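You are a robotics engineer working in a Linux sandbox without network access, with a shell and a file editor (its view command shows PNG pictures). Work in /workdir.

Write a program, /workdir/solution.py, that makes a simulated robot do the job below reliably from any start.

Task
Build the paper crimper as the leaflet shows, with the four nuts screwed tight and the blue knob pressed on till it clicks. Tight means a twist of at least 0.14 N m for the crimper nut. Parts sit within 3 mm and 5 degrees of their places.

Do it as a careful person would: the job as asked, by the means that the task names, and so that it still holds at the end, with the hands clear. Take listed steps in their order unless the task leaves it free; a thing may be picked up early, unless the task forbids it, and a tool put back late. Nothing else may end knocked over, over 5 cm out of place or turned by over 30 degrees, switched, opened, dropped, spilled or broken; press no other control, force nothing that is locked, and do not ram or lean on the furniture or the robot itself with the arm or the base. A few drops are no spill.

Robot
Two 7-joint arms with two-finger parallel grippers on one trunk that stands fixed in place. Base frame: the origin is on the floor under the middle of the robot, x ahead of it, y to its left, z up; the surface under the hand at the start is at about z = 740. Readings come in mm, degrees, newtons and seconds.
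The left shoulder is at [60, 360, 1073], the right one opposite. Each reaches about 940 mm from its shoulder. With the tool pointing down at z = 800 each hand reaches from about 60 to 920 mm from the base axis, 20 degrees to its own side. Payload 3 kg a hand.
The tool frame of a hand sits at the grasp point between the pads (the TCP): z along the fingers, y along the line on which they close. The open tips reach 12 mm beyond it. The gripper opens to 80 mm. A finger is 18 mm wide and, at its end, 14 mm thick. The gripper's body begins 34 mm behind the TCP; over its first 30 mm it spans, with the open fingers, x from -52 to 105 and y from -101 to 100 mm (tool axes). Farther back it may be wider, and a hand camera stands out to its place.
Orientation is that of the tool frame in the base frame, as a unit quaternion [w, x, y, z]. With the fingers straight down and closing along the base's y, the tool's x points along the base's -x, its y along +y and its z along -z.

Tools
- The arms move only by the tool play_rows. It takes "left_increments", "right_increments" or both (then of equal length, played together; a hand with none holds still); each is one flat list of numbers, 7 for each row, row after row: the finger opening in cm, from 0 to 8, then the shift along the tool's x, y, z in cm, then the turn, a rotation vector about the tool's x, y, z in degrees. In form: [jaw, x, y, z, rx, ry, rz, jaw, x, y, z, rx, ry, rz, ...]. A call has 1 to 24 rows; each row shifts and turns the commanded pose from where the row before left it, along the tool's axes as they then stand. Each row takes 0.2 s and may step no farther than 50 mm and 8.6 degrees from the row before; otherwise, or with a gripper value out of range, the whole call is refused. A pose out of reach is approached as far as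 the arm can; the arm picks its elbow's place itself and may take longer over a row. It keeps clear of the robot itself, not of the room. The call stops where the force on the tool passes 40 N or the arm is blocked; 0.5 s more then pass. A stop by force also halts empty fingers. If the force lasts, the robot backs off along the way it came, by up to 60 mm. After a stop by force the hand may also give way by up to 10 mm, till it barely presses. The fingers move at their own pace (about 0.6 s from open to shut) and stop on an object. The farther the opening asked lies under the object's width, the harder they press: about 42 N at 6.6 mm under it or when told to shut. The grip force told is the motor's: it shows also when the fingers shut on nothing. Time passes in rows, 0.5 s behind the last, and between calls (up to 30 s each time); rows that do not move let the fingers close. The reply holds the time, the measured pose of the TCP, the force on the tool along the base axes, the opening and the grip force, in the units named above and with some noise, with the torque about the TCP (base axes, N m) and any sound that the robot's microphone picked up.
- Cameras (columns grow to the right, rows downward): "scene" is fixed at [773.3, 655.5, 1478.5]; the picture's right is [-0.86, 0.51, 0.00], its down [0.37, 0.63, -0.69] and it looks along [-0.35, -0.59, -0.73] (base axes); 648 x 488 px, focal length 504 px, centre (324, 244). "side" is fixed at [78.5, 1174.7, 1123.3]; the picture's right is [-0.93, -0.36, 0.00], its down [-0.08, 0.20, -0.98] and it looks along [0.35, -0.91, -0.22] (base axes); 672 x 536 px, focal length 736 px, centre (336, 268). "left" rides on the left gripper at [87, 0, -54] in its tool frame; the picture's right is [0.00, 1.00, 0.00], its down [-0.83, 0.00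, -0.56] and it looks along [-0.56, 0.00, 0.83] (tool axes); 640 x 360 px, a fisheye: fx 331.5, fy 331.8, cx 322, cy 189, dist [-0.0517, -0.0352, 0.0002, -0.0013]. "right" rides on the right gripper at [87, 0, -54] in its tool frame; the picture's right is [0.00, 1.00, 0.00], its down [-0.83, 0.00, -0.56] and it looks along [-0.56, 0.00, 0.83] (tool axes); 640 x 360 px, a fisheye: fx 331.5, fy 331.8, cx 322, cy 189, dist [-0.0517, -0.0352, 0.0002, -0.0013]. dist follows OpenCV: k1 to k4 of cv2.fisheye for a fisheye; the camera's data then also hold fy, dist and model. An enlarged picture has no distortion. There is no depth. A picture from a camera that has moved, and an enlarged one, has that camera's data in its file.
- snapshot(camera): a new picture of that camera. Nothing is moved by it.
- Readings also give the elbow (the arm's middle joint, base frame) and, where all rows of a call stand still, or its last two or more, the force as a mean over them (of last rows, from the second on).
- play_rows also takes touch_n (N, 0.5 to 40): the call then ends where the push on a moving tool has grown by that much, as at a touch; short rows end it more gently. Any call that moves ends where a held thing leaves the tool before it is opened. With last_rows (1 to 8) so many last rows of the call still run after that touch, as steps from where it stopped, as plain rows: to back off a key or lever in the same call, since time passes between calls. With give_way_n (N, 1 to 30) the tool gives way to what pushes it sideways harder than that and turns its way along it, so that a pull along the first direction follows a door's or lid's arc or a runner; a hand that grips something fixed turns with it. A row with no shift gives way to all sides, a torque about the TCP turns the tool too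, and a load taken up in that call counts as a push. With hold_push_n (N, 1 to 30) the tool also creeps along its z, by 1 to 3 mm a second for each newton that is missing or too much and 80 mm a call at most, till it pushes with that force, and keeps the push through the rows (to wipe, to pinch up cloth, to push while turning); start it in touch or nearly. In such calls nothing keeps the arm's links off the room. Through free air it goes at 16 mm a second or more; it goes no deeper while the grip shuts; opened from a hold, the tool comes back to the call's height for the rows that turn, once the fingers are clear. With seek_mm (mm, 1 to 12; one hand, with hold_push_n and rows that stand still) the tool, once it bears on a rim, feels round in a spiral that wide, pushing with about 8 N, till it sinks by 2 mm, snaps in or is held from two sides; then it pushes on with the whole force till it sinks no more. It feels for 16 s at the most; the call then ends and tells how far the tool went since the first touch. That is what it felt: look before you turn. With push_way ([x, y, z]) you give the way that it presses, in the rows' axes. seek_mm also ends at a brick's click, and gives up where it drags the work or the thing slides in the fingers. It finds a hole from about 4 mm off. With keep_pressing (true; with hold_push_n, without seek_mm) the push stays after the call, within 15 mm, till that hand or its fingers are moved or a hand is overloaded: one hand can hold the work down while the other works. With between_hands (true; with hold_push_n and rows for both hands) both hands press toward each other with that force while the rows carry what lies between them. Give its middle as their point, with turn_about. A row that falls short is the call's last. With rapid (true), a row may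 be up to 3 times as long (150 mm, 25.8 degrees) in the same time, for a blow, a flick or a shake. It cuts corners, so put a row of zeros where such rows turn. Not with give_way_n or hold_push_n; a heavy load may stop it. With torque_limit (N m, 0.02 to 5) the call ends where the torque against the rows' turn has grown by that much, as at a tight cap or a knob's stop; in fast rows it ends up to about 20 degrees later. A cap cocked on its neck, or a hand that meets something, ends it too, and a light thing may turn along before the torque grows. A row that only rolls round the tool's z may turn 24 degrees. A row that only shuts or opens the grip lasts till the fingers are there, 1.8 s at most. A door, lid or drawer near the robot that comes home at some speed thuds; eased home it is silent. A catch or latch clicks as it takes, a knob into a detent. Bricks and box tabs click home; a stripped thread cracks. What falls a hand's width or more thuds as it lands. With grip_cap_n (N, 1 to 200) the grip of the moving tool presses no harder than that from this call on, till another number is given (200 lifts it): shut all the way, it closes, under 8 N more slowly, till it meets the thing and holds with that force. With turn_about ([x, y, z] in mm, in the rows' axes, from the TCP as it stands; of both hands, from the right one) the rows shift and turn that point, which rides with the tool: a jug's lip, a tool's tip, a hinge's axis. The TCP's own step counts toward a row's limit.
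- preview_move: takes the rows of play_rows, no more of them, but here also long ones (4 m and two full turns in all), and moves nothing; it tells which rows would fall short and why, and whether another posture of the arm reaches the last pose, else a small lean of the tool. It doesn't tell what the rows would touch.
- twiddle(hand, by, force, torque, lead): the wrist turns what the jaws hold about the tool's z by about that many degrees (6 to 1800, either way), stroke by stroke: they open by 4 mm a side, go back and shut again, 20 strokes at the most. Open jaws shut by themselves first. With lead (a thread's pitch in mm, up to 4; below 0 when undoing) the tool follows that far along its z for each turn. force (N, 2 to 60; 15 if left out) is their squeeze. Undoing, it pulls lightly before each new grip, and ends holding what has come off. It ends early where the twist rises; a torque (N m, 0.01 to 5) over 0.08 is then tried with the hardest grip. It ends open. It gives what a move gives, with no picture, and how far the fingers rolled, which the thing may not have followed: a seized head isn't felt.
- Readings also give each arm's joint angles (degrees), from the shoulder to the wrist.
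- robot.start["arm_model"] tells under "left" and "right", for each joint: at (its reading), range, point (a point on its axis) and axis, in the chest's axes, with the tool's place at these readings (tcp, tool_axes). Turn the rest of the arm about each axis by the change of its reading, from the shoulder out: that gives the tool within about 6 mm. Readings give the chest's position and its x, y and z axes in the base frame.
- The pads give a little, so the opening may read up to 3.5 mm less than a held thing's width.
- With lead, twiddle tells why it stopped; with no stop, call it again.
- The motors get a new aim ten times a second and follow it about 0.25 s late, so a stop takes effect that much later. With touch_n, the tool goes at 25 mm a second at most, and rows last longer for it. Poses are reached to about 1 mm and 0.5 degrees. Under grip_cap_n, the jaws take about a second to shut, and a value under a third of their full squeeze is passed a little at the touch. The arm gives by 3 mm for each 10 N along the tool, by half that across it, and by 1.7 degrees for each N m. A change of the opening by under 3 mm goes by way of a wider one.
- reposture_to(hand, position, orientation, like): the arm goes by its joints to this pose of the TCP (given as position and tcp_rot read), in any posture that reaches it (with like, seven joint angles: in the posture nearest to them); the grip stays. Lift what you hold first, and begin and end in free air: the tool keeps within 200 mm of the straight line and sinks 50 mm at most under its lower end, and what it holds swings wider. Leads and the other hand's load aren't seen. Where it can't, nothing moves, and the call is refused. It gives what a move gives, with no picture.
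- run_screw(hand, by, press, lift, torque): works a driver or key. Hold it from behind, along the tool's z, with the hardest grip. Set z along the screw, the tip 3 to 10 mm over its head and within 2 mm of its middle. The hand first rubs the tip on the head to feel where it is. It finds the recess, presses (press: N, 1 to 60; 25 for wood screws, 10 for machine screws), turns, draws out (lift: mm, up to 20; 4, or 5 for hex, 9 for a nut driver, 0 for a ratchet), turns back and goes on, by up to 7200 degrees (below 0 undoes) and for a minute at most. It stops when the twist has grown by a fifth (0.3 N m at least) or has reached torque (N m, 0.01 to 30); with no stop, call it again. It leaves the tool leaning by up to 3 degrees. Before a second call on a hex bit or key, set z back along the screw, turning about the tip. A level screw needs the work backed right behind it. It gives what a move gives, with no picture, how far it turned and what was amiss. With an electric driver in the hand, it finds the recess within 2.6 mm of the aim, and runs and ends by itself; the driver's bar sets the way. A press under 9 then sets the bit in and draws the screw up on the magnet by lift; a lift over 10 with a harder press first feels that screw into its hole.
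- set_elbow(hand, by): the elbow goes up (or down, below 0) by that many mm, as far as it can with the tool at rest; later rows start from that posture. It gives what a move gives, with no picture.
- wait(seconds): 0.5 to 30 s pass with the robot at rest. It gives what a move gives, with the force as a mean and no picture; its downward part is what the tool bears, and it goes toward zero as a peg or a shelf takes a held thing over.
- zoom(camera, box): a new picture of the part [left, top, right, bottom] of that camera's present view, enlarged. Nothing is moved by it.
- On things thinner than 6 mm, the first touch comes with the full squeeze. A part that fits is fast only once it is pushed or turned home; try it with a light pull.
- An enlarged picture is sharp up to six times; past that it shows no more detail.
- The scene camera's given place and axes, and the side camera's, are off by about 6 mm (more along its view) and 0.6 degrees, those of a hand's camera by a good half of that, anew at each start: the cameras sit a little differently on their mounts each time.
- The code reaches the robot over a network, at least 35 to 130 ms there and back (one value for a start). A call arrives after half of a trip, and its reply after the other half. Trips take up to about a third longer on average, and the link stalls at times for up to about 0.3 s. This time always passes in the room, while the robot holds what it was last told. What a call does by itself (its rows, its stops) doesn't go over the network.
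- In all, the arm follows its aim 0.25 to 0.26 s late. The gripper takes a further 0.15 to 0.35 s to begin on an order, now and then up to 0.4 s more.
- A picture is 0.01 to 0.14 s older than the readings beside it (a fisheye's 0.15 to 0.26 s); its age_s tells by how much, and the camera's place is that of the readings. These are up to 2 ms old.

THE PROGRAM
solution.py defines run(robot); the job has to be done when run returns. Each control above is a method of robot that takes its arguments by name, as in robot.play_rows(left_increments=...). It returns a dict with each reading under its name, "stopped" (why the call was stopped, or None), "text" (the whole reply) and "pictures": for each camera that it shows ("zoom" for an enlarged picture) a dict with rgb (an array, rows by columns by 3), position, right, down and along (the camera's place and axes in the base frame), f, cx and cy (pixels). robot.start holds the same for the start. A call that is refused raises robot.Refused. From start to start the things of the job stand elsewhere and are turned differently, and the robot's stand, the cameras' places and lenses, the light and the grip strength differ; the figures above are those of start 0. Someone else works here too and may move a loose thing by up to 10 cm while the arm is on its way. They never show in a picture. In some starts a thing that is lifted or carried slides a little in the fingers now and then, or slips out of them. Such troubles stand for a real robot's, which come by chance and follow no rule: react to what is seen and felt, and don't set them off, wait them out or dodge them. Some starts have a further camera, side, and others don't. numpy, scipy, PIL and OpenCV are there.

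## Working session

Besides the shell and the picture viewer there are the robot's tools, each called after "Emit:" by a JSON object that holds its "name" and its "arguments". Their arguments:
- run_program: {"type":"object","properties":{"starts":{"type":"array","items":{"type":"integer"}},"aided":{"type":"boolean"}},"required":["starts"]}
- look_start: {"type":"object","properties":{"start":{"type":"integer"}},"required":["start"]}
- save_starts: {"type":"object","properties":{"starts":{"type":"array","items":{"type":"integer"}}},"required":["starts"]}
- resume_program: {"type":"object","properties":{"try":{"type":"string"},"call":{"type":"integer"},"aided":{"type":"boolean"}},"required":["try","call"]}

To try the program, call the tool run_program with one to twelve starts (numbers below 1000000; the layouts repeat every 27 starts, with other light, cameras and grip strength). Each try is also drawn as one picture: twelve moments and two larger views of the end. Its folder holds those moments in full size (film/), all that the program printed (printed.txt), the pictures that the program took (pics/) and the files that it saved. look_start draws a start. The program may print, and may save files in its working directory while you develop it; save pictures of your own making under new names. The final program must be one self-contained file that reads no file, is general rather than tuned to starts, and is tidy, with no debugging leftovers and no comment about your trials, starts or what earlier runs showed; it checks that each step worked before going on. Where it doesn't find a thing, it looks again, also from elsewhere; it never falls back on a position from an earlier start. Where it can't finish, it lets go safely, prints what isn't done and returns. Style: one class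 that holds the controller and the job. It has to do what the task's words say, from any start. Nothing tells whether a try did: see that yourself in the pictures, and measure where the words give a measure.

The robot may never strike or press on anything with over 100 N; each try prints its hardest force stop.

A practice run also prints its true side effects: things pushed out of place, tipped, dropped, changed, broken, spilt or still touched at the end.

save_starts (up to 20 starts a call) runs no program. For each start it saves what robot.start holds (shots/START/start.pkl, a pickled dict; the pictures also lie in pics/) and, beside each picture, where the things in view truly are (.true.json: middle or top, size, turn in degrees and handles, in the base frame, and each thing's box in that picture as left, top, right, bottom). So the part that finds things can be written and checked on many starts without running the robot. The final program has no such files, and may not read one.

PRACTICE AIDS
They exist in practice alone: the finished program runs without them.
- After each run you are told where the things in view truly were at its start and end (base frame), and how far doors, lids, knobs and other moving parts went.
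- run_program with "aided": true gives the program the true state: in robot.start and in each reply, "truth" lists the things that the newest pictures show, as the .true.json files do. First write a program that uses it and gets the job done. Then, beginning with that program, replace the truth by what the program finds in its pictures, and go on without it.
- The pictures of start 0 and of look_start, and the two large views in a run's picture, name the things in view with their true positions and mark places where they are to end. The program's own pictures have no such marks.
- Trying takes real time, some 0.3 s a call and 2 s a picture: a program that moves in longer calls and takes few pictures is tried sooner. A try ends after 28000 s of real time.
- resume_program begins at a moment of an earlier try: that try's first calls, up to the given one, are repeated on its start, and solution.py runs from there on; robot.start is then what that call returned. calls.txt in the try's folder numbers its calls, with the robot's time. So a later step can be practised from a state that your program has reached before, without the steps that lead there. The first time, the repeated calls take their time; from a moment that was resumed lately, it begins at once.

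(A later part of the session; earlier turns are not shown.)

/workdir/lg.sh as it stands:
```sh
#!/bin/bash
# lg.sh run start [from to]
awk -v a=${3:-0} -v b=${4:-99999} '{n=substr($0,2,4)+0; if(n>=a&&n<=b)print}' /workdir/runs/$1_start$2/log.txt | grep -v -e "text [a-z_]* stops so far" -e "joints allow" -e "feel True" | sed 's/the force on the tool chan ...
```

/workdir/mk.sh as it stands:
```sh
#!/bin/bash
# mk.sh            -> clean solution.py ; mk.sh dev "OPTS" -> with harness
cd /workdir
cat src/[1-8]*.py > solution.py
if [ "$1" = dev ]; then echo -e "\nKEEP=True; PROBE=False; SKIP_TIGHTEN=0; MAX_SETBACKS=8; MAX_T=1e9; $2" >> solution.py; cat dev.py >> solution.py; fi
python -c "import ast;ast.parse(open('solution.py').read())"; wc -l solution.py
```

```bash
cd /workdir; cat src/40_map.py src/50_motion.py
```

```text
# ---------------------------------------------------------------- spotting parts on the table

MAP_CELL = 2.0
MAP = np.stack(np.meshgrid(np.arange(150, 950, MAP_CELL), np.arange(-700, 660, MAP_CELL), TABLE_Z + 22,
                           indexing="ij"), -1)[:, :, 0].astype(np.float32)


def map_cell(frame):
    return tuple(np.int32(np.clip((frame[:2, 3] - MAP[0, 0, :2]) / MAP_CELL, 0, np.subtract(MAP.shape[:2], 1))))


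def from_above(view):
    """A picture's features laid on the map, and how steeply it sees each cell (0 where it does not)."""
    pixels = to_pixels(view.lens, apply(inv(view.camera), MAP))
    steepness = unit(view.camera[:3, 3] - MAP)[..., 2]
    return sample(view.features, pixels, cv2.BORDER_REPLICATE), steepness * (sample(view.open, pixels) > 0.9)


def greenest_place(views):
    """The middle of the largest deep teal patch, which is the crimper's plate."""
    total, weight = 0, 1e-6
    for view in views:
        features, steepness = from_above(view)
        total, weight = total + features[..., 1:].sum(2) * steepness ** 8, weight + steepness ** 8
    tint = cv2.GaussianBlur(np.maximum(total / weight, -0.6), (0, 0), 28 / MAP_CELL)
    return MAP[np.unravel_index(tint.argmin(), tint.shape)]


def base_in(views, level, known):
    """The pose of the base in wide views. A known pose is preferred, since mounted parts hide the plate's colour."""
    spread, plate = (10, 10, 0.5, 0.05, 0.05, 5), shift(*greenest_place(views)[:2], level)
    found = max((fit(BASE, views, plate @ turn(z=angle) @ shift(y=aside), spread)
                 for angle, aside in ((0, 0), (0, 25), (0, -25), (15, 0), (-15, 0))), key=lambda option: option.score)
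    if known is not None:
        unmoved = fit(BASE, views, known, spread)
        found = found if found.score > unmoved.score + 0.1 else unmoved
    if found.score < 0.2:
        raise RuntimeError("the base was not found")
    return level_pose(found.frame, level)


def colour_masks(features, wood):
    """How much each cell looks like each kind of part, from 0 to 1, judged against the board's colour."""
    light, red, yellow = np.moveaxis(features - wood, 2, 0)
    grey = (abs(red + 0.17) < 0.1) & (abs(yellow + 0.37) < 0.17)
    around = cv2.dilate(cv2.medianBlur(light, 5), np.ones((21, 21)))
    black = grey * np.clip((np.minimum(around, 0.15) - light - 0.15) / 0.35, 0, 1)
    steel = grey * np.clip(cv2.blur(abs(light - cv2.blur(light, (3, 3))) * grey, (5, 5)) / 0.025, 0, 1) * (1 - black)
    gold = ((yellow - 2 * red > 0.2) & (yellow > -0.15)) | ((light > 0.45) & (yellow > -0.3))
    return {LOWER: black, MIDDLE: gold, CAP: (red > 0.25) & (yellow < 0.4), NUT: gold, KNOB: yellow < -0.68,
            DRIVE: steel, TOP: steel}


def stencil(kind, angle):
    """A filter that is 1 on a lone patch of this part's size and falls with like colour around it."""
    reach = np.arange(-72, 73, 2 * MAP_CELL)
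    x, y = np.moveaxis(abs(np.stack(np.meshgrid(reach, reach, indexing="ij"), -1) @ turn(z=angle)[:2, :2]), 2, 0)
    length, width = FOOTPRINT[kind]
    outside = np.maximum(x - length, y - width) if length > width else np.hypot(x, y) - length
    inner, outer = outside < -1, (outside > 9) & (outside < 16)
    if length == width:
        return np.float32(inner / inner.sum() - 3 * outer / outer.sum())
    beyond = (y < width) & (outside > 9) & (outside < 24)
    return np.float32(inner / inner.sum() - 1.3 * outer / outer.sum() - 0.6 * beyond / beyond.sum())


STENCILS = {kind: [(angle, stencil(kind, angle)) for angle in range(0, 180, 12 if length > width else 180)]
            for kind, (length, width) in FOOTPRINT.items()}


def spot(kind, mask):
    """Places where a colour mask shows a patch like this part: a level pose along it, and a score up to 1."""
    mask = cv2.resize(np.float32(mask), None, fx=0.5, fy=0.5, interpolation=cv2.INTER_AREA)
    scores = np.array([cv2.filter2D(mask, -1, shape, borderType=cv2.BORDER_CONSTANT) for _, shape in STENCILS[kind]])
    best, found = scores.max(0), []
    while best.max() > 0.25:
        i, j = np.unravel_index(best.argmax(), best.shape)
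        frame = shift(*MAP[2 * i, 2 * j] + (1, 1, 0)) @ turn(z=STENCILS[kind][scores[:, i, j].argmax()][0])
        found.append(SimpleNamespace(kind=kind, frame=frame, score=float(best[i, j])))
        along = frame[1::-1, 0] * np.ptp(FOOTPRINT[kind]) / (2 * MAP_CELL)
        cv2.line(best, *(np.int32(np.add((j, i), side * along)).tolist() for side in (1, -1)), 0, 12)
    return found


def lying_guesses(kind):
    """The ways in which a part may lie along a patch, the usual one first, each with its spread."""
    if kind in BEARINGS:
        return [(turn(x=roll), (5, 5, 3.5, 7, 7, 9)) for roll in ((0, 90) if kind == MIDDLE else (0, 90, 180, 270))]
    if kind in ROLLERS:
        return [(shift(x=along) @ turn(y=pitch), (6, 4, 2.5, 0.1, 1, 4))
                for along in (0, 14, -14) for pitch in (90, -90)]
    flat = [(turn(x=roll) @ turn(z=phase), (5, 5, 3.5, 3, 3, 10)) for roll in (0, 180) for phase in (0, 15)]
    return flat + [(turn(z=angle) @ turn(x=tilt) @ turn(z=15), (5, 5, 3.5, 4, 4, 14))
                   for tilt in (56, 90) for angle in range(0, 360, 30)]


def gear_tint(views, frame):
    """How the colour of a roller's +z end differs from that of its ribs."""
    across = unit(np.cross(frame[:3, 2], Z))
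    arc = [12 * (Z * np.cos(angle) + across * np.sin(angle)) for angle in np.linspace(-0.6, 0.6, 15)]
    points = apply(frame, np.outer([44, 46, 48, 50, 30, 32, 34, 36], Z))[:, None] + arc
    bands = np.mean([sample(view.features, to_pixels(view.lens, apply(inv(view.camera), points))) for view in views], 0)
    return bands[:4].mean((0, 1)) - bands[4:].mean((0, 1))


def lying_pose(kind, views, patch, sight, ground):
    """The pose of the part at a patch that was seen along a line of sight, or None if there is no such part."""
    fits = []
    for lying, spread in lying_guesses(kind):
        guess = patch @ lying
        rise = ground + 6 * (kind in ROLLERS) - lowest_point(kind, guess)
        guess = shift(*sight[:2] / sight[2] * (rise + 4), rise) @ guess
        fits.append(fit(kind, views, guess, spread, patch))
    fits[0].evidence += 8 * (kind not in ROLLERS)
    best = max(fits, key=lambda found: found.evidence)
    frame = best.frame
    off_sight = np.cross(frame[:3, 3] - patch[:3, 3], sight)
    if best.score < (0.4 if kind in BEARINGS else 0.3) or norm(off_sight) > (30 if kind in ROLLERS else 16):
        return None
    if kind in ROLLERS:
        frame = max(frame, frame @ turn(x=180), key=lambda either: norm(gear_tint(views, either)))
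        if (gear_tint(views, frame)[2] < -0.25) != (kind == DRIVE):
            return None
    if kind in (NUT, *ROLLERS):
        frame = frame @ turn(z=np.degrees(np.arctan2(frame[2, 1], frame[2, 0])))
    return frame


class CrimperBuilder:
    """The robot's controls, what is known of the table, and the job. A setback raises RuntimeError."""

    def __init__(self, robot):
        self.robot, self.state, self.arms = robot, robot.start, robot.start["arm_model"]
        self.opening = {hand: 80.0 for hand in HANDS}
        self.mount = {hand: MOUNT for hand in HANDS}
        self.level, self.board_colour = {}, {}
        self.base = self.board = self.leaflet = self.held = None
        self.sightings, self.dead_ends, self.snags, self.tries = [], [], [], []
        self.surveys, self.survey_due, self.clicked = 0, False, False
        self.steps = make_seats()
        self.seats = [seat for step in self.steps for seat in step]

    # ------------------------------------------------------------ what stands where

    def crimper(self):
        """The boxes of the posts and of the parts that are mounted."""
        things = [box(self.base, (x - 3, y - 3, 0), (x + 3, y + 3, POST_TOP)) for x, y in POSTS]
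        for seat in self.seats:
            if seat.filled:
                things += list(moved(self.base @ seat.frame, part_boxes(seat.kind)))
        return things

    def fixed_things(self):
        """The boxes of all that a hand must never run into."""
        if self.base is None:
            return []
        ground = [box(self.board, (-163, -373, -20), (163, 373, 0)),
                  box(self.board, (-900, -900, -30), (900, 900, -BOARD_THICKNESS)),
                  box(self.board, (-900, WALL_Y - 100, 0), (900, WALL_Y, 900)),
                  box(self.base, (-48, -82, 0), (48, 82, PLATE_TOP))]
        fixtures = [box(self.board, (x - dx, y - dy, 0), (x + dx, y + dy, top)) for x, y, dx, dy, top in FIXTURES]
        return ground + fixtures + self.crimper() + list(moved(self.leaflet, LEAFLET_BODY))

    def missing_kinds(self):
        return {seat.kind for seat in self.seats if not seat.filled}

    def sightings_beside(self, boxes):
        """The sightings of parts that are still needed, except for those at these boxes."""
        return [sighting for sighting in self.sightings if sighting.kind in self.missing_kinds()
                and clearance([box(sighting.frame, (0, 0, -20), (0, 0, 10))], boxes) > 13]

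    def loose_things(self, but=()):
        """Rough boxes round the parts that were sighted, except for those at the given boxes."""
        return self.snags + [box(one.frame, (*np.negative(FOOTPRINT[one.kind]), -22), (*FOOTPRINT[one.kind], 12))
                             for one in self.sightings_beside(but) if one.score > 0.7]

    def off_board(self, points):
        """How far points lie outside the board; below 0 where they are on it."""
        return (abs(apply(inv(self.board), points)[..., :2]) - (160, 370)).max(-1)

    # ------------------------------------------------------------ moving

    def tool(self, hand):
        rotation = Rotation.from_quat(np.roll(self.state[hand + "_tcp_rot"], -1)).as_matrix()
        return pose(rotation, self.state[hand + "_position"])

    def joints(self, hand):
        return np.array(self.state[hand + "_joint angles"])

    def gap(self, hand):
        return self.state[hand + "_finger_gap"]

    def load(self, hand):
        """The boxes of what a hand holds, in its own frame."""
        if self.held is None or self.held.hand != hand:
            return []
        return list(moved(self.held.part, part_boxes(self.held.kind)))

    def rows(self, hand, stops, step, step_angle=8.4):
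        """The rows that take a hand from where it is through these poses."""
        path = [self.tool(hand)]
        for stop in stops:
            path += line(path[-1], stop, step, step_angle)
        steps = [inv(last) @ tool for last, tool in zip(path, path[1:])]
        return [[self.opening[hand] / 10, *step[:3, 3] / 10, *rotation_vector(step)] for step in steps]

    def play(self, hand, stops, step=49.0, rest=0, **options):
        """Moves a hand through some poses and rests for some rows; tells whether it got through."""
        rows = self.rows(hand, stops, step) + rest * [[self.opening[hand] / 10] + 6 * [0.0]]
        for first in range(0, len(rows), 24):
            increments = {hand + "_increments": np.ravel(rows[first:first + 24]).tolist()}
            self.state = self.robot.play_rows(**increments, **options)
            sounds = self.state["text"].partition("heard")[2]
            self.clicked |= "snap" in sounds or "click" in sounds
            if self.state["stopped"]:
                return False
        return True

    def move(self, hand, goal, **options):
        return self.play(hand, [goal], **options)

    def feel(self, hand, goal, force=TOUCH):
        """Moves slowly toward a pose until the hand touches something; tells whether it got there."""
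        return self.move(hand, goal, step=4, touch_n=force)

    def shifted(self, hand, offset):
        return shift(*offset) @ self.tool(hand)

    def set_fingers(self, hand, opening):
        self.opening[hand] = min(opening, 80)
        self.play(hand, [], rest=3)

    def steady(self, hand):
        """Waits till a hand has come to rest."""
        for _ in range(4):
            before = self.tool(hand)
            self.play(hand, [], rest=1)
            if norm(self.tool(hand)[:3, 3] - before[:3, 3]) < 0.4:
                return

    def wall(self):
        return WALL_Y + (20 if self.board is None else self.board[1, 3])

    def elbow_room(self, hand, postures):
        """How far an elbow stays from where the arm would touch the wall."""
        return arm_poses(self.arms[hand], postures)[1][:, 3, 1] - self.wall() - 130

    def posture(self, hand, tool):
        """The easiest joint angles for a tool pose, and how awkward they are."""
        ahead, roll = -SIDE[hand] * azimuth(hand, tool[:3, 3]), SIDE[hand] * wrist_of(hand, tool)[2] - 45
        guesses = [(ahead - swivel, 10, swivel, 125, 0, 55, roll) for swivel in (0, 15, -15, 30, -30)]
        postures, costs = solve_arm(self.arms[hand], tool, guesses)
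        costs += 15 / np.maximum(self.elbow_room(hand, postures), 1e-3)
        return postures[costs.argmin()], costs.min()

    def reaches(self, hand, *stops):
        """Whether an arm gets with ease through some poses, and to the height above them where it is most cramped."""
        stops = raised(stops[0], 870), *stops
        postures, costs = zip(*(self.posture(hand, stop) for stop in stops))
        if max(costs) > AWKWARD:
            return False
        self.park(OTHER[hand])
        way = arm_poses(self.arms[hand], np.linspace(self.joints(hand), postures[0], 10)[1:-1])[0]
        rows = self.rows(hand, [*way, *stops], 400, 90)
        return "fall short" not in self.robot.preview_move(**{hand + "_increments": np.ravel(rows).tolist()})["text"]

    def route(self, hand, goal):
        """The poses and postures of a way from above a hand to above a goal, over the loose parts and clear of all."""
        arm = self.arms[hand]
        shape = hand_boxes(max(self.opening[hand], self.gap(hand))) + self.load(hand)
        if clearance(column(goal, shape), self.fixed_things()) < 0:
            raise RuntimeError(f"there is no room for the {hand} hand")
        things = self.fixed_things() + [box(np.eye(4), (0, -900, 0), (1200, 900, TABLE_Z + 42))]
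        for height, bow in CROSSINGS:
            start, end = raised(self.tool(hand), height), raised(goal, height)
            first, (last, cost) = solve_arm(arm, start, [self.joints(hand)])[0][0], self.posture(hand, end)
            postures = sweep(arm, first, last, bow)
            tools = [start, *arm_poses(arm, postures)[0][1:-1], end]
            checks = [start] + [tool for pair in zip(tools, tools[1:]) for tool in line(*pair, 22)]
            if (cost < 5 * AWKWARD and self.elbow_room(hand, postures[1:]).min() > 5
                    and all(clearance(moved(tool, shape), things) > 18 for tool in checks)):
                return tools, postures
        raise RuntimeError(f"there is no clear way for the {hand} hand")

    def go(self, hand, goal):
        """Takes a hand to a pose in short legs, for the elbow wanders sideways and has to be brought back."""
        tools, postures = self.route(hand, goal)
        for first in range(0, len(tools), 9):
            posture = postures[first:first + 9][-1]
            if not self.play(hand, tools[first:first + 9]):
                raise RuntimeError(f"the {hand} hand was stopped on its way: {self.state['stopped']}")
            if abs(self.joints(hand) - posture).max() > 15:
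                with suppress(self.robot.Refused):
                    self.state = self.robot.reposture_to(
                        hand=hand, position=self.state[hand + "_position"], orientation=self.state[hand + "_tcp_rot"],
                        like=posture.tolist())
        if tools[-1][2, 3] > goal[2, 3]:
            self.move(hand, goal)
        miss = inv(self.tool(hand)) @ goal
        if norm(miss[:3, 3]) > 12 or norm(rotation_vector(miss)) > 4:
            raise RuntimeError(f"the {hand} hand did not get where it was sent")

    def park(self, hand):
        parking = tool_pose((400, 480, 1020) if hand == "left" else (450, max(-480, self.wall() + 200), 1020))
        if norm(parking[:3, 3] - self.tool(hand)[:3, 3]) > 30:
            self.go(hand, parking)

    def travel(self, hand, goal):
        """Takes a hand to a pose and brings it to rest there, with the other hand out of the way."""
        self.park(OTHER[hand])
        self.go(hand, goal)
        self.steady(hand)
```

```bash
cd /workdir; cat dev.py; ls runs/021_start116 runs/021_start126; wc -l runs/021_start116/calls.txt runs/021_start126/calls.txt; head -5 runs/021_start126/calls.txt | cut -c1-250
```

```text
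# ================================================================ development harness
import time as _time, traceback as _tb, pickle as _pk
np.set_printoptions(precision=1, suppress=True, linewidth=200)
_LOG = open("log.txt", "w"); _CALLS = open("calls.pkl", "wb")
_NAMES = {NUT: "crimper nut", KNOB: "winding knob", BASE: "crimper base"}
class _Proxy:
    def __init__(s, r):
        s.r, s.start, s.Refused, s.t, s.n, s.truth = r, r.start, r.Refused, 0, 0, r.start.get("truth", [])
    def log(s, *a):
        print(f"[{s.n:4d} {s.t:6.1f}]", *a, file=_LOG, flush=True)
    def __getattr__(s, name):
        f = getattr(s.r, name)
        def call(**k):
            s.n += 1
            try: r = f(**k)
            except s.Refused as e:
                s.log("   REFUSED", name, str(e)[:300]); raise
            s.t = r.get("t", s.t)
            if name not in ("preview_move", "zoom", "snapshot"):
                _pk.dump((s.n, name, k, {x: v for x, v in r.items() if x not in ("pictures", "truth")}), _CALLS); _CALLS.flush()
            if r.get("truth"): s.truth = r["truth"]
            tx = r["text"]
            if name == "preview_move" and "fall short" in tx: s.log("   preview", list(k)[0][:5], tx[:260].replace("\n", " | "))
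            if r.get("stopped"):
                h = [x for x in HANDS if x + "_increments" in k or k.get("hand") == x][0]
                s.log("   stopped:", str(r["stopped"])[:70], "at", np.array(r[h + "_position"]), "F", np.array(r[h + "_force"]))
            extra = [l for l in tx.split("\n") if l and not l.startswith(("t:", "left_", "right_", "chest", "truth", "left joints", "right joints", "stopped in row"))]
            if name not in ("preview_move", "zoom", "snapshot") and extra and not (r.get("stopped") and len(extra) == 1): s.log("   text", name, " | ".join(extra)[:400])
            return r
        return call

def _draw(v, kind, frame, name):
    im = np.exp(v.features @ inv(FEATURE_MIX * np.float32([SHADING.get(kind, 1), 1, 1]))) - 15
    im = cv2.resize(np.uint8(np.clip(im, 0, 255))[:, :, ::-1], None, fx=2, fy=2).copy()
    px, ac, sh = outline(MODELS[kind], v, frame[None])
    for p, a in zip(px[0][sh[0]], ac[0][sh[0]]):
        t = a[::-1] * (1, -1) * 1.2
        cv2.line(im, tuple(map(int, (p + .5 - t) * 32 - 8)), tuple(map(int, (p + .5 + t) * 32 - 8)), (0, 255, 0), 1, cv2.LINE_AA, 4)
    cv2.imwrite(name, im, [cv2.IMWRITE_JPEG_QUALITY, 85])

def tool_coordinates(hand, tool):
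    return np.r_[tool[:3, 3], np.degrees(np.arctan2(-tool[1, 0] - tool[0, 1], tool[1, 1] - tool[0, 0])), unit(np.cross(-Z, tool[:3, 2])) * lean_of(-tool[:3, 2])]
_lying_pose = lying_pose
class Dev(CrimperBuilder):
    def log(s, *a): s.robot.log(*a)
    def true(s, kind, p):
        c = [t for t in s.robot.truth if t["name"] == _NAMES.get(kind, kind)]
        if not c: return ""
        t = min(c, key=lambda t: norm(np.array(t["centre"]) - p))
        return f"| err {p - t['centre']} tyaw {t['yaw']} ttilt {t.get('tilt')}"
    def show(s, kind, f):
        p = apply(f, (0, 0, 49 if kind == BASE else -13 if kind == DRIVE else 0))
        return f"{f[:3, 3]} head {heading(f):.1f} lean {lean_of(f[:3, 2]):.1f} {s.true(kind, p)}"
    def picture(s, hand, points=None):
        p = super().picture(hand, points); s.last_pic = p
        s.shots = getattr(s, "shots", [])[-3:] + [dict(pic={k: v for k, v in p.items() if k != "rgb"}, png=cv2.imencode(".png", p["rgb"])[1], tool=s.tool(hand), hand=hand, mount=s.mount[hand], gap=s.gap(hand))]
        return p
    def measure(s, hand, kind, guess, spread, axes=np.eye(4), hidden=()):
        f = super().measure(hand, kind, guess, spread, axes, hidden)
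        s.log(f"  measure {hand} {kind} sc {f.score:.2f} d {f.frame[:3, 3] - guess[:3, 3]} r {rotation_vector(f.frame @ inv(guess))} ->", s.show(kind, f.frame))
        _draw(f.view, kind, f.frame, f"m{s.robot.n:04d}.jpg")
        _pk.dump(dict(n=s.robot.n, pic={k: v for k, v in s.last_pic.items() if k != "rgb"}, png=cv2.imencode(".png", s.last_pic["rgb"])[1], hand=hand, kind=kind, guess=guess, spread=spread, axes=axes, hidden=hidden,
                      tool=f.view.tool, mount=s.mount[hand], gap=s.gap(hand), frame=f.frame, truth=s.robot.truth), open(f"m{s.robot.n:04d}.pkl", "wb")) if KEEP else None
        return f
    def calibrate(s, hand):
        super().calibrate(hand)
        d = inv(MOUNT) @ s.mount[hand]
        s.log("calibrated", hand, d[:3, 3], np.round(rotation_vector(d) * 10), "base", s.show(BASE, s.base))
    def survey(s):
        s.log("survey"); super().survey()
        s.log("surveyed base", s.show(BASE, s.base), "board", s.board[:3, 3], "leaflet", s.leaflet[:3, 3])
        for k in s.missing_kinds(): s.log("  sightings", k, "; ".join(f"{x.frame[0, 3]:.0f},{x.frame[1, 3]:.0f} {s.promise(x):.2f}" for x in sorted(s.sightings, key=lambda x: -s.promise(x)) if x.kind == k and s.promise(x) > .45))
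    def inspect(s, x):
        global lying_pose
        def spy(kind, views, patch, sight, ground):
            if KEEP: _pk.dump(dict(kind=kind, shots=s.shots, patch=patch, sight=sight, ground=ground, truth=s.robot.truth, board=s.board), open(f"i{s.robot.n:04d}.pkl", "wb"))
            f = _lying_pose(kind, views, patch, sight, ground)
            if f is not None: s.log(f"   lying score {fit(kind, views, f, (1, 1, 1, 1, 1, 1), search=False).score:.2f} off {norm(np.cross(f[:3, 3] - patch[:3, 3], sight)):.1f}")
            return f
        lying_pose = spy
        f = super().inspect(x)
        s.log(f" inspect {x.kind} {x.frame[:2, 3]} sc {x.score:.2f} ->", None if f is None else s.show(x.kind, f))
        return f
    def choose(s, options):
        t0 = _time.process_time(); p = super().choose(options)
        if p is None: s.log(f" choose none {_time.process_time() - t0:.1f}s")
        else:
            h, g, f = p; tool = f @ inv(h.part)
            s.log(f" choose {h.hand} w {h.width:.0f} cost {h.cost:.2f} pick {tool_coordinates(h.hand, h.tool)} place {tool_coordinates(h.hand, tool)} {'seat' if g.seat else 'SPOT'} {_time.process_time() - t0:.1f}s")
        return p
    def feel(s, hand, goal, force=TOUCH):
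        ok = super().feel(hand, goal, force)
        s.log(f"   feel {ok} off {s.tool(hand)[:3, 3] - goal[:3, 3]} rot {rotation_vector(s.tool(hand) @ inv(goal))} F {np.array(s.state[hand + '_force'])}")
        return ok
    def height_in(s, hand, seat):
        h = super().height_in(hand, seat); s.log(f"  height_in {h:.1f}"); return h
    def pick(s, hold):
        super().pick(hold); s.log(f" picked gap {s.gap(hold.hand)}")
    def let_go(s):
        s.log(f" let_go gap {s.gap(s.held.hand)} part", s.show(s.held.kind, s.tool(s.held.hand) @ s.held.part)); super().let_go()
    def tighten(s, seat):
        if SKIP_TIGHTEN and sum(x.done for x in s.seats if x.kind == NUT) >= SKIP_TIGHTEN - 1: return
        super().tighten(seat)
    def probe(s):
        for seat in [x for x in s.seats if x.kind == NUT and x.done]:
            hand = s.hand_for(s.over(seat, 0)); s.opening[hand] = 31
            s.travel(hand, s.over(seat, 40)); s.measure_base(hand); s.go(hand, s.over(seat, 40))
            for gap in (16, 8, 0): s.feel(hand, s.over(seat, gap + 0.5))
            def tq():
                v = []
                for _ in range(5): s.play(hand, [], rest=1); v.append(s.state[hand + "_wrist_torque"][2])
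                return np.mean(v)
            out = [tq()]
            s.state = s.robot.play_rows(**{hand + "_increments": [0] * 21}, grip_cap_n=200); s.opening[hand] = 0
            out.append(tq()); g = s.state[hand + "_grasp_force"]
            for a in (-1, -1, -2, -4, -8, -8, -8, -8, 8, 8, 8, 8, 4, 4, 4, 4):
                s.state = s.robot.play_rows(**{hand + "_increments": [0, 0, 0, 0, 0, 0, a / 2] * 2}); out.append(tq())
            s.log("PROBE", hand, "grip", g, " ".join(f"{v:.3f}" for v in out))
            s.set_fingers(hand, 31); s.move(hand, s.shifted(hand, 40 * Z))
    def withdraw(s):
        if PROBE and s.robot.n % 1 == 0 and not getattr(s, "probed", 0): s.probed = 1; s.probe()
        super().withdraw()
    def persist(s, step, *a):
        def logged(*a):
            s.log("STEP", step.__name__, (a[0][0] if isinstance(a[0], list) else a[0]).kind if a else "", f"cpu {_time.process_time():.0f} wall {_time.time() - _T0:.0f}")
            try: return step(*a)
            except (RuntimeError, ValueError, s.robot.Refused) as e:
                s.log("SETBACK", e, _tb.format_exc() if isinstance(e, ValueError) else ""); s.setbacks = getattr(s, "setbacks", 0) + 1
                if s.setbacks > MAX_SETBACKS: raise KeyboardInterrupt
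                raise
        if s.robot.t > MAX_T: raise KeyboardInterrupt
        return super().persist(logged, *a)

_T0 = _time.time()
def run(robot):
    d = Dev(_Proxy(robot))
    try: d.build()
    except KeyboardInterrupt: print("dev stop")
    except Exception:
        d.log(_tb.format_exc()); print(_tb.format_exc()[-600:])
    print("setbacks", getattr(d, "setbacks", 0), "done", sum(x.done for x in d.seats), "t", d.robot.t)
runs/021_start116:
calls.txt
film.png
printed.txt
solution.py

runs/021_start126:
calls.txt
film.png
printed.txt
solution.py
 1573 runs/021_start116/calls.txt
  590 runs/021_start126/calls.txt
 2163 total
1 1.9 s play_rows
2 3.6 s play_rows
3 4.4 s play_rows
4 5.3 s play_rows
5 5.4 s snapshot
```

```bash
cd /workdir; ./mk.sh dev "MAX_SETBACKS=12"
```

```text
1632 solution.py
```

Emit:
{"name": "run_program", "arguments": {"starts": [126,116], "aided": true}}

```text
start 126: the program ran to its end; ended at 1627 s after 949 calls; force stops 0; side effects: none; picture: runs/022_start126/film.png
truly, at the start (base frame, mm): lower bearing middle [394.0, 133.0, 761.0], turned -98.0 degrees; lower bearing middle [522.0, 377.0, 748.0], turned 47.0 degrees; drive roller middle [388.0, -278.0, 768.0], turned -177.0 degrees; middle bearing middle [602.0, 11.0, 762.0], turned 40.0 degrees; middle bearing middle [638.0, 241.0, 762.0], turned 171.0 degrees; top roller middle [458.0, -265.0, 768.0], turned -179.0 degrees; bearing cap middle [373.0, 260.0, 757.0], turned 119.0 degrees; bearing cap middle [314.0, -26.0, 748.0], turned 47.0 degrees; crimper nut middle [413.0, 27.0, 756.0], turned 92.0 degrees; crimper nut middle [507.0, 190.0, 756.0], turned -37.0 degrees; crimper nut middle [444.0, 238.0, 756.0], turned 126.0 degrees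; crimper nut middle [703.0, 216.0, 747.0], turned 113.0 degrees; winding knob middle [478.0, 95.0, 764.0], turned 141.0 degrees; paper crimper leaflet middle [758.0, -30.0, 873.0], turned -90.0 degrees; crimper base middle [498.0, -30.0, 798.0], turned -90.0 degrees; paper crimper board middle [498.0, -30.0, 755.0], turned -90.0 degrees
truly, at the end (base frame, mm): lower bearing middle [496.0, -91.0, 775.0], turned 91.0 degrees; lower bearing middle [495.0, 32.0, 775.0], turned 91.0 degrees; drive roller middle [495.0, -42.0, 787.0], turned -166.0 degrees; middle bearing middle [496.0, -92.0, 800.0], turned -89.0 degrees; middle bearing middle [495.0, 32.0, 800.0], turned -89.0 degrees; top roller middle [495.0, -30.0, 814.0], turned -178.0 degrees; bearing cap middle [496.0, -92.0, 822.0], turned 90.0 degrees; bearing cap middle [495.0, 32.0, 822.0], turned 91.0 degrees; crimper nut middle [471.0, 32.0, 838.0], turned 156.0 degrees; crimper nut middle [471.0, -92.0, 838.0], turned -52.0 degrees; crimper nut middle [521.0, 32.0, 838.0], turned 121.0 degrees; crimper nut middle [521.0, -92.0, 838.0], turned -127.0 degrees; winding knob middle [496.0, -131.0, 787.0], turned -179.0 degrees
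The paper crimper is built.
setbacks 0 done 13 t 1627.4

start 116: the program ran to its end; ended at 1487 s after 903 calls; force stops 0; side effects: none; picture: runs/022_start116/film.png
truly, at the start (base frame, mm): lower bearing middle [539.0, 336.0, 761.0], turned -105.0 degrees; lower bearing middle [515.0, 39.0, 761.0], turned -58.0 degrees; drive roller middle [538.0, -278.0, 768.0], turned -177.0 degrees; middle bearing middle [638.0, 321.0, 762.0], turned 158.0 degrees; middle bearing middle [767.0, 387.0, 753.0], turned 45.0 degrees; top roller middle [608.0, -265.0, 768.0], turned -179.0 degrees; bearing cap middle [515.0, 215.0, 757.0], turned 71.0 degrees; bearing cap middle [785.0, 91.0, 757.0], turned -179.0 degrees; crimper nut middle [516.0, 425.0, 747.0], turned 172.0 degrees; crimper nut middle [556.0, 112.0, 756.0], turned 168.0 degrees; crimper nut middle [654.0, 127.0, 756.0], turned -60.0 degrees; crimper nut middle [801.0, 255.0, 756.0], turned -171.0 degrees; winding knob middle [686.0, -288.0, 764.0], turned 140.0 degrees; crimper base middle [648.0, -30.0, 798.0], turned -90.0 degrees; paper crimper board middle [648.0, -30.0, 755.0], turned -90.0 degrees; paper crimper leaflet middle [908.0, -30.0, 873.0], turned -90.0 degrees
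truly, at the end (base frame, mm): lower bearing middle [647.0, 32.0, 775.0], turned -90.0 degrees; lower bearing middle [647.0, -92.0, 775.0], turned -90.0 degrees; drive roller middle [647.0, -43.0, 787.0], turned -4.0 degrees; middle bearing middle [647.0, 31.0, 800.0], turned -90.0 degrees; middle bearing middle [647.0, -92.0, 800.0], turned 90.0 degrees; top roller middle [647.0, -30.0, 814.0], turned 179.0 degrees; bearing cap middle [647.0, 31.0, 822.0], turned 90.0 degrees; bearing cap middle [647.0, -92.0, 822.0], turned 90.0 degrees; crimper nut middle [672.0, -92.0, 838.0], turned -140.0 degrees; crimper nut middle [621.0, 32.0, 838.0], turned 154.0 degrees; crimper nut middle [671.0, 32.0, 838.0], turned -123.0 degrees; crimper nut middle [622.0, -92.0, 838.0], turned 157.0 degrees; winding knob middle [648.0, -131.0, 787.0], turned 0.0 degrees
The paper crimper is built.
setbacks 0 done 13 t 1486.7
```

```bash
cd /workdir; awk '{printf "%s:%s:%s ", $1, $2, substr($4,1,4)} END {print ""}' runs/021_start126/calls.txt | tr ' ' '\n' | sed -n '370,590p' | tr '\n' ' '; echo; echo; ./lg.sh 022 126 | grep -n -e STEP -e choose -e let_go -e picked | cut -c1-190
```

```text
370:441.4:snap 371:441.9:snap 372:442.4:snap 373:442.9:snap 374:444.3:play 375:445.2:play 376:446.0:play 377:446.9:play 378:450.3:play 379:451.3:play 380:453.4:play 381:454.8:play 382:455.6:play 383:457.5:play 384:457.6:snap 385:458.1:zoom 386:460.9:play 387:463.3:play 388:465.4:repo 389:465.6:prev 390:467.6:play 391:468.9:repo 392:469.7:play 393:469.9:snap 394:470.4:zoom 395:471.8:play 396:472.6:play 397:473.5:play 398:473.6:snap 399:474.1:zoom 400:477.5:play 401:477.6:prev 402:477.8:prev 403:479.1:play 404:481.4:play 405:482.7:repo 406:485.1:play 407:486.6:play 408:487.5:play 409:487.6:zoom 410:489.7:play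 411:491.6:play 412:493.2:play 413:494.9:play 414:495.9:play 415:496.7:play 416:499.3:play 417:500.4:play 418:501.2:play 419:501.4:zoom 420:501.9:zoom 421:503.3:play 422:504.4:play 423:505.2:play 424:506.1:play 425:508.3:play 426:509.9:play 427:511.2:play 428:512.0:play 429:513.7:play 430:513.8:zoom 431:514.4:zoom 432:514.9:prev 433:516.6:play 434:517.4:play 435:518.3:play 436:518.4:snap 437:519.0:zoom 438:520.4:play 439:521.7:repo 440:522.5:play 441:522.7:snap 442:523.2:zoom 443:527.3:play 444:528.9:play 445:531.1:repo 446:531.3:prev 447:531.5:prev 448:532.7:play 449:535.1:play 450:537.6:play 451:539.9:play 452:540.8:play 453:541.6:play 454:541.8:zoom 455:543.0:play 456:544.8:play 457:546.5:play 458:548.8:play 459:549.9:play 460:550.7:play 461:553.9:play 462:556.4:play 463:558.8:play 464:561.3:play 465:562.4:play 466:563.2:play 467:563.4:zoom 468:563.8:zoom 469:564.1:zoom 470:564.5:zoom 471:564.9:zoom 472:566.4:play 473:567.4:play 474:568.2:play 475:569.1:play 476:571.7:play 477:572.9:play 478:574.3:play 479:575.5:play 480:576.4:play 481:577.6:play 482:577.8:zoom 483:578.2:zoom 484:581.2:play 485:583.5:play 486:584.5:play 487:585.4:play 488:588.7:play 489:589.9:play 490:592.0:play 491:592.1:zoom 492:592.6:zoom 493:594.4:play 494:595.2:play 495:598.6:play 496:599.8:play 497:601.9:play 498:602.0:zoom 499:602.6:zoom 500:604.5:play 501:605.3:play 502:608.5:play 503:609.8:play 504:612.1:play 505:613.5:repo 506:615.1:play 507:617.2:play 508:618.6:repo 509:619.5:play 510:619.6:snap 511:621.2:play 512:622.0:play 513:622.1:snap 514:624.5:play 515:625.9:repo 516:627.7:play 517:629.3:play 518:630.2:play 519:630.3:snap 520:632.1:play 521:633.0:play 522:633.8:play 523:633.9:snap 524:636.3:play 525:637.6:repo 526:638.5:play 527:638.6:snap 528:640.5:play 529:641.3:play 530:641.5:snap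 531:650.3:play 532:650.4:zoom 533:650.9:zoom 534:653.0:play 535:653.9:play 536:654.7:play 537:658.2:play 538:659.5:play 539:661.4:play 540:661.7:zoom 541:662.1:zoom 542:663.9:play 543:664.7:play 544:668.0:play 545:669.2:play 546:671.5:play 547:673.2:play 548:674.6:repo 549:676.1:play 550:676.9:play 551:677.1:snap 552:678.8:play 553:679.7:play 554:679.8:snap 555:681.4:play 556:684.2:play 557:685.6:repo 558:687.2:play 559:688.0:play 560:688.1:snap 561:689.7:play 562:690.6:play 563:690.7:snap 564:693.9:play 565:695.2:repo 566:696.8:play 567:697.6:play 568:697.8:snap 569:699.5:play 570:700.4:play 571:701.2:play 572:701.4:snap 573:707.7:play 574:707.8:zoom 575:708.3:zoom 576:710.2:play 577:711.0:play 578:711.9:play 579:715.4:play 580:716.7:play 581:718.5:play 582:718.7:zoom 583:719.1:zoom 584:720.6:play 585:721.5:play 586:724.8:play 587:726.1:play 588:729.1:play 589:731.5:play 590:733.1:repo 

1:[ 0 0.0] STEP get_ready cpu 1 wall 0
27:[ 100 102.2] STEP fill lower bearing cpu 7 wall 120
30:[ 115 113.6] choose left w 70 cost 1.21 pick [ 525.1 381.2 759.5 -121.7 -26. 16.5 0. ] place [497.8 43.6 779.7 90.1 -60. -0.1 0. ] seat 0.0s
32:[ 127 131.3] picked gap 69.2
37:[ 141 151.4] let_go gap 69.2 part [498. 32.4 795.7] head 0.1 lean 0.1 | err [-0. 0.4 0.7] tyaw 90.0 ttilt 0
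41:[ 147 156.8] STEP fill lower bearing cpu 9 wall 190
44:[ 162 171.2] choose right w 16 cost 0.04 pick [394. 133. 773.9 172. 0.1 0.1 -0. ] place [498.1 -91.9 787.9 0. 0. 0. -0. ] seat 0.1s
46:[ 175 190.4] picked gap 15.4
58:[ 201 233.2] let_go gap 15.4 part [497.5 -91. 777.9] head 179.9 lean 0.6 | err [ 0.5 -0. -1.1] tyaw 90.0 ttilt 1
62:[ 207 239.8] STEP fill drive roller cpu 12 wall 368
65:[ 221 251.1] choose left w 26 cost 0.22 pick [ 387.9 -264.6 769. -90. 0.1 0. -0. ] place [498.2 -29.3 788.6 -89.8 0. -0. 0. ] seat 0.1s
67:[ 235 271.4] picked gap 25.1
75:[ 248 286.1] let_go gap 25.1 part [497.4 -28.9 786.7] head -177.9 lean 90.0 | err [-0.5 0.1 -0.3] tyaw -180.0 ttilt 90
79:[ 254 292.6] STEP fill middle bearing cpu 15 wall 464
82:[ 270 307.7] choose right w 16 cost 0.18 pick [599.3 14.1 777. 130. -11. -10. 0. ] place [501.8 -91.5 814.9 -0. 0. 15. -0. ] seat 0.0s
84:[ 284 328.2] picked gap 15.5
87:[ 296 343.6] let_go gap 15.5 part [497.5 -91. 805.8] head 0.1 lean 0.2 | err [ 0.5 -0. -0.2] tyaw -90.0 ttilt 1
91:[ 302 349.6] STEP fill middle bearing cpu 17 wall 551
94:[ 317 361.6] choose left w 16 cost 0.13 pick [638.8 244.9 776.7 -99.3 -14.8 2.2 0. ] place [493.8 32.5 814.5 0.1 0. -15. 0. ] seat 0.0s
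96:[ 330 379.8] picked gap 15.3
101:[ 344 397.4] let_go gap 15.3 part [497.1 31.6 806.5] head -179.8 lean 0.2 | err [ 0.1 -0.4 -0.5] tyaw -90.0 ttilt 0
105:[ 350 403.1] STEP fill top roller cpu 18 wall 649
108:[ 364 414.5] choose right w 26 cost 0.04 pick [ 458.4 -264.6 768.6 89.9 -0.2 0. 0. ] place [497.6 -29.6 815.9 90.1 0. -0. 0. ] seat 0.0s
110:[ 375 430.6] picked gap 25.4
118:[ 389 444.7] let_go gap 25.4 part [496.6 -29.1 814.7] head 110.0 lean 90.3 | err [ 0.6 0.9 -1.3] tyaw -152.0 ttilt 90
122:[ 395 450.6] STEP fill bearing cap cpu 21 wall 742
125:[ 412 468.0] choose right w 16 cost 0.18 pick [372.7 259.8 766.6 28.5 -0.2 -0.1 0. ] place [498.1 -91.9 830.6 0. 0. 0. -0. ] seat 0.0s
127:[ 425 486.5] picked gap 15.3
132:[ 437 499.5] let_go gap 15.3 part [498.8 -91.6 832. ] head 0.2 lean 0.4 | err [-0.2 0.4 -0. ] tyaw 90.0 ttilt 1
136:[ 443 505.1] STEP fill bearing cap cpu 22 wall 855
139:[ 453 512.3] choose none 0.1s
140:[ 455 512.3] choose right w 70 cost 1.53 pick [305.2 -25.8 756.7 178.6 -1.5 -44.9 0. ] place [ 385.9 -156. 769. 120.1 26. 15. -0. ] SPOT 0.1s
142:[ 469 533.0] picked gap 69.2
145:[ 474 543.0] let_go gap 69.2 part [ 383.2 -150.2 759. ] head 30.3 lean 14.9 | err [ 0.2 -0.2 -0. ] tyaw 120.0 ttilt 15
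148:[ 488 554.1] choose right w 16 cost 0.09 pick [ 384.2 -151.7 765.7 29.7 -0.5 -0. 0. ] place [498.2 32.6 830.6 0.2 -0. 0. 0. ] seat 0.0s
150:[ 498 567.4] picked gap 15.5
153:[ 509 578.6] let_go gap 15.5 part [497.6 32.8 831.1] head 0.4 lean 0.2 | err [ 0.6 -0.2 -0.9] tyaw 91.0 ttilt 0
157:[ 515 584.1] STEP fill nut cpu 25 wall 1001
160:[ 532 602.2] choose left w 22 cost 0.04 pick [ 412.7 27.1 764.7 -157.4 -0.1 -0.8 0. ] place [472.9 32.5 851.1 -89.8 0. -0. 0. ] seat 0.0s
162:[ 547 624.3] picked gap 19.7
167:[ 558 635.8] let_go gap 19.7 part [473.1 33. 844.4] head 59.9 lean 0.2 | err [0.1 1. 0.4] tyaw 156.0 ttilt 0
180:[ 609 830.2] STEP fill nut cpu 28 wall 1638
183:[ 620 835.1] choose left w 22 cost 0.06 pick [443.5 238.1 764.2 -55.1 -0.4 -0.9 0. ] place [522. 32.4 851.4 -59.6 0. 0. -0. ] seat 0.1s
185:[ 630 850.4] picked gap 20.9
190:[ 640 860.4] let_go gap 20.9 part [521.8 33. 843.9] head -30.0 lean 0.5 | err [-0.2 -0. -0.1] tyaw 121.0 ttilt 0
203:[ 704 1064.3] STEP fill nut cpu 32 wall 2354
206:[ 717 1071.5] choose left w 22 cost 0.01 pick [506.7 190.3 763.9 -43.2 -0.1 -0.5 0. ] place [472.1 -91.4 851.4 -59.4 -0. -0. 0. ] seat 0.1s
208:[ 727 1087.3] picked gap 21.0
213:[ 738 1098.2] let_go gap 21.0 part [472.6 -91.3 843.9] head -28.9 lean 0.4 | err [-0.4 -0.3 -0.1] tyaw -52.0 ttilt 0
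226:[ 795 1296.7] STEP fill nut cpu 36 wall 2988
229:[ 807 1303.3] choose left w 22 cost 1.23 pick [703.4 218.3 762.6 80.5 -29.7 5.3 0. ] place [ 519.4 -92.1 858.7 -149.7 15.1 -25.9 0. ] seat 0.0s
231:[ 820 1324.0] picked gap 20.3
236:[ 835 1344.2] let_go gap 19.8 part [521.7 -91.5 844.9] head -29.9 lean 0.2 | err [-0.3 -0.5 -0.1] tyaw -127.0 ttilt 7
250:[ 888 1538.7] STEP fill knob cpu 40 wall 3656
253:[ 903 1552.9] choose right w 40 cost 1.38 pick [ 478.2 96.5 776.2 -114.2 -31.8 13.5 0. ] place [ 496.9 -141.4 789.2 -89.7 55. 0.3 -0. ] seat 0.1s
255:[ 918 1575.8] picked gap 39.7
261:[ 938 1611.2] let_go gap 39.6 part [ 496.4 -130.3 786.8] head 0.3 lean 90.0 | err [ 0.4 0.7 -0.2] tyaw -179.0 ttilt 90
265:[ 945 1617.4] STEP withdraw cpu 44 wall 3899
```

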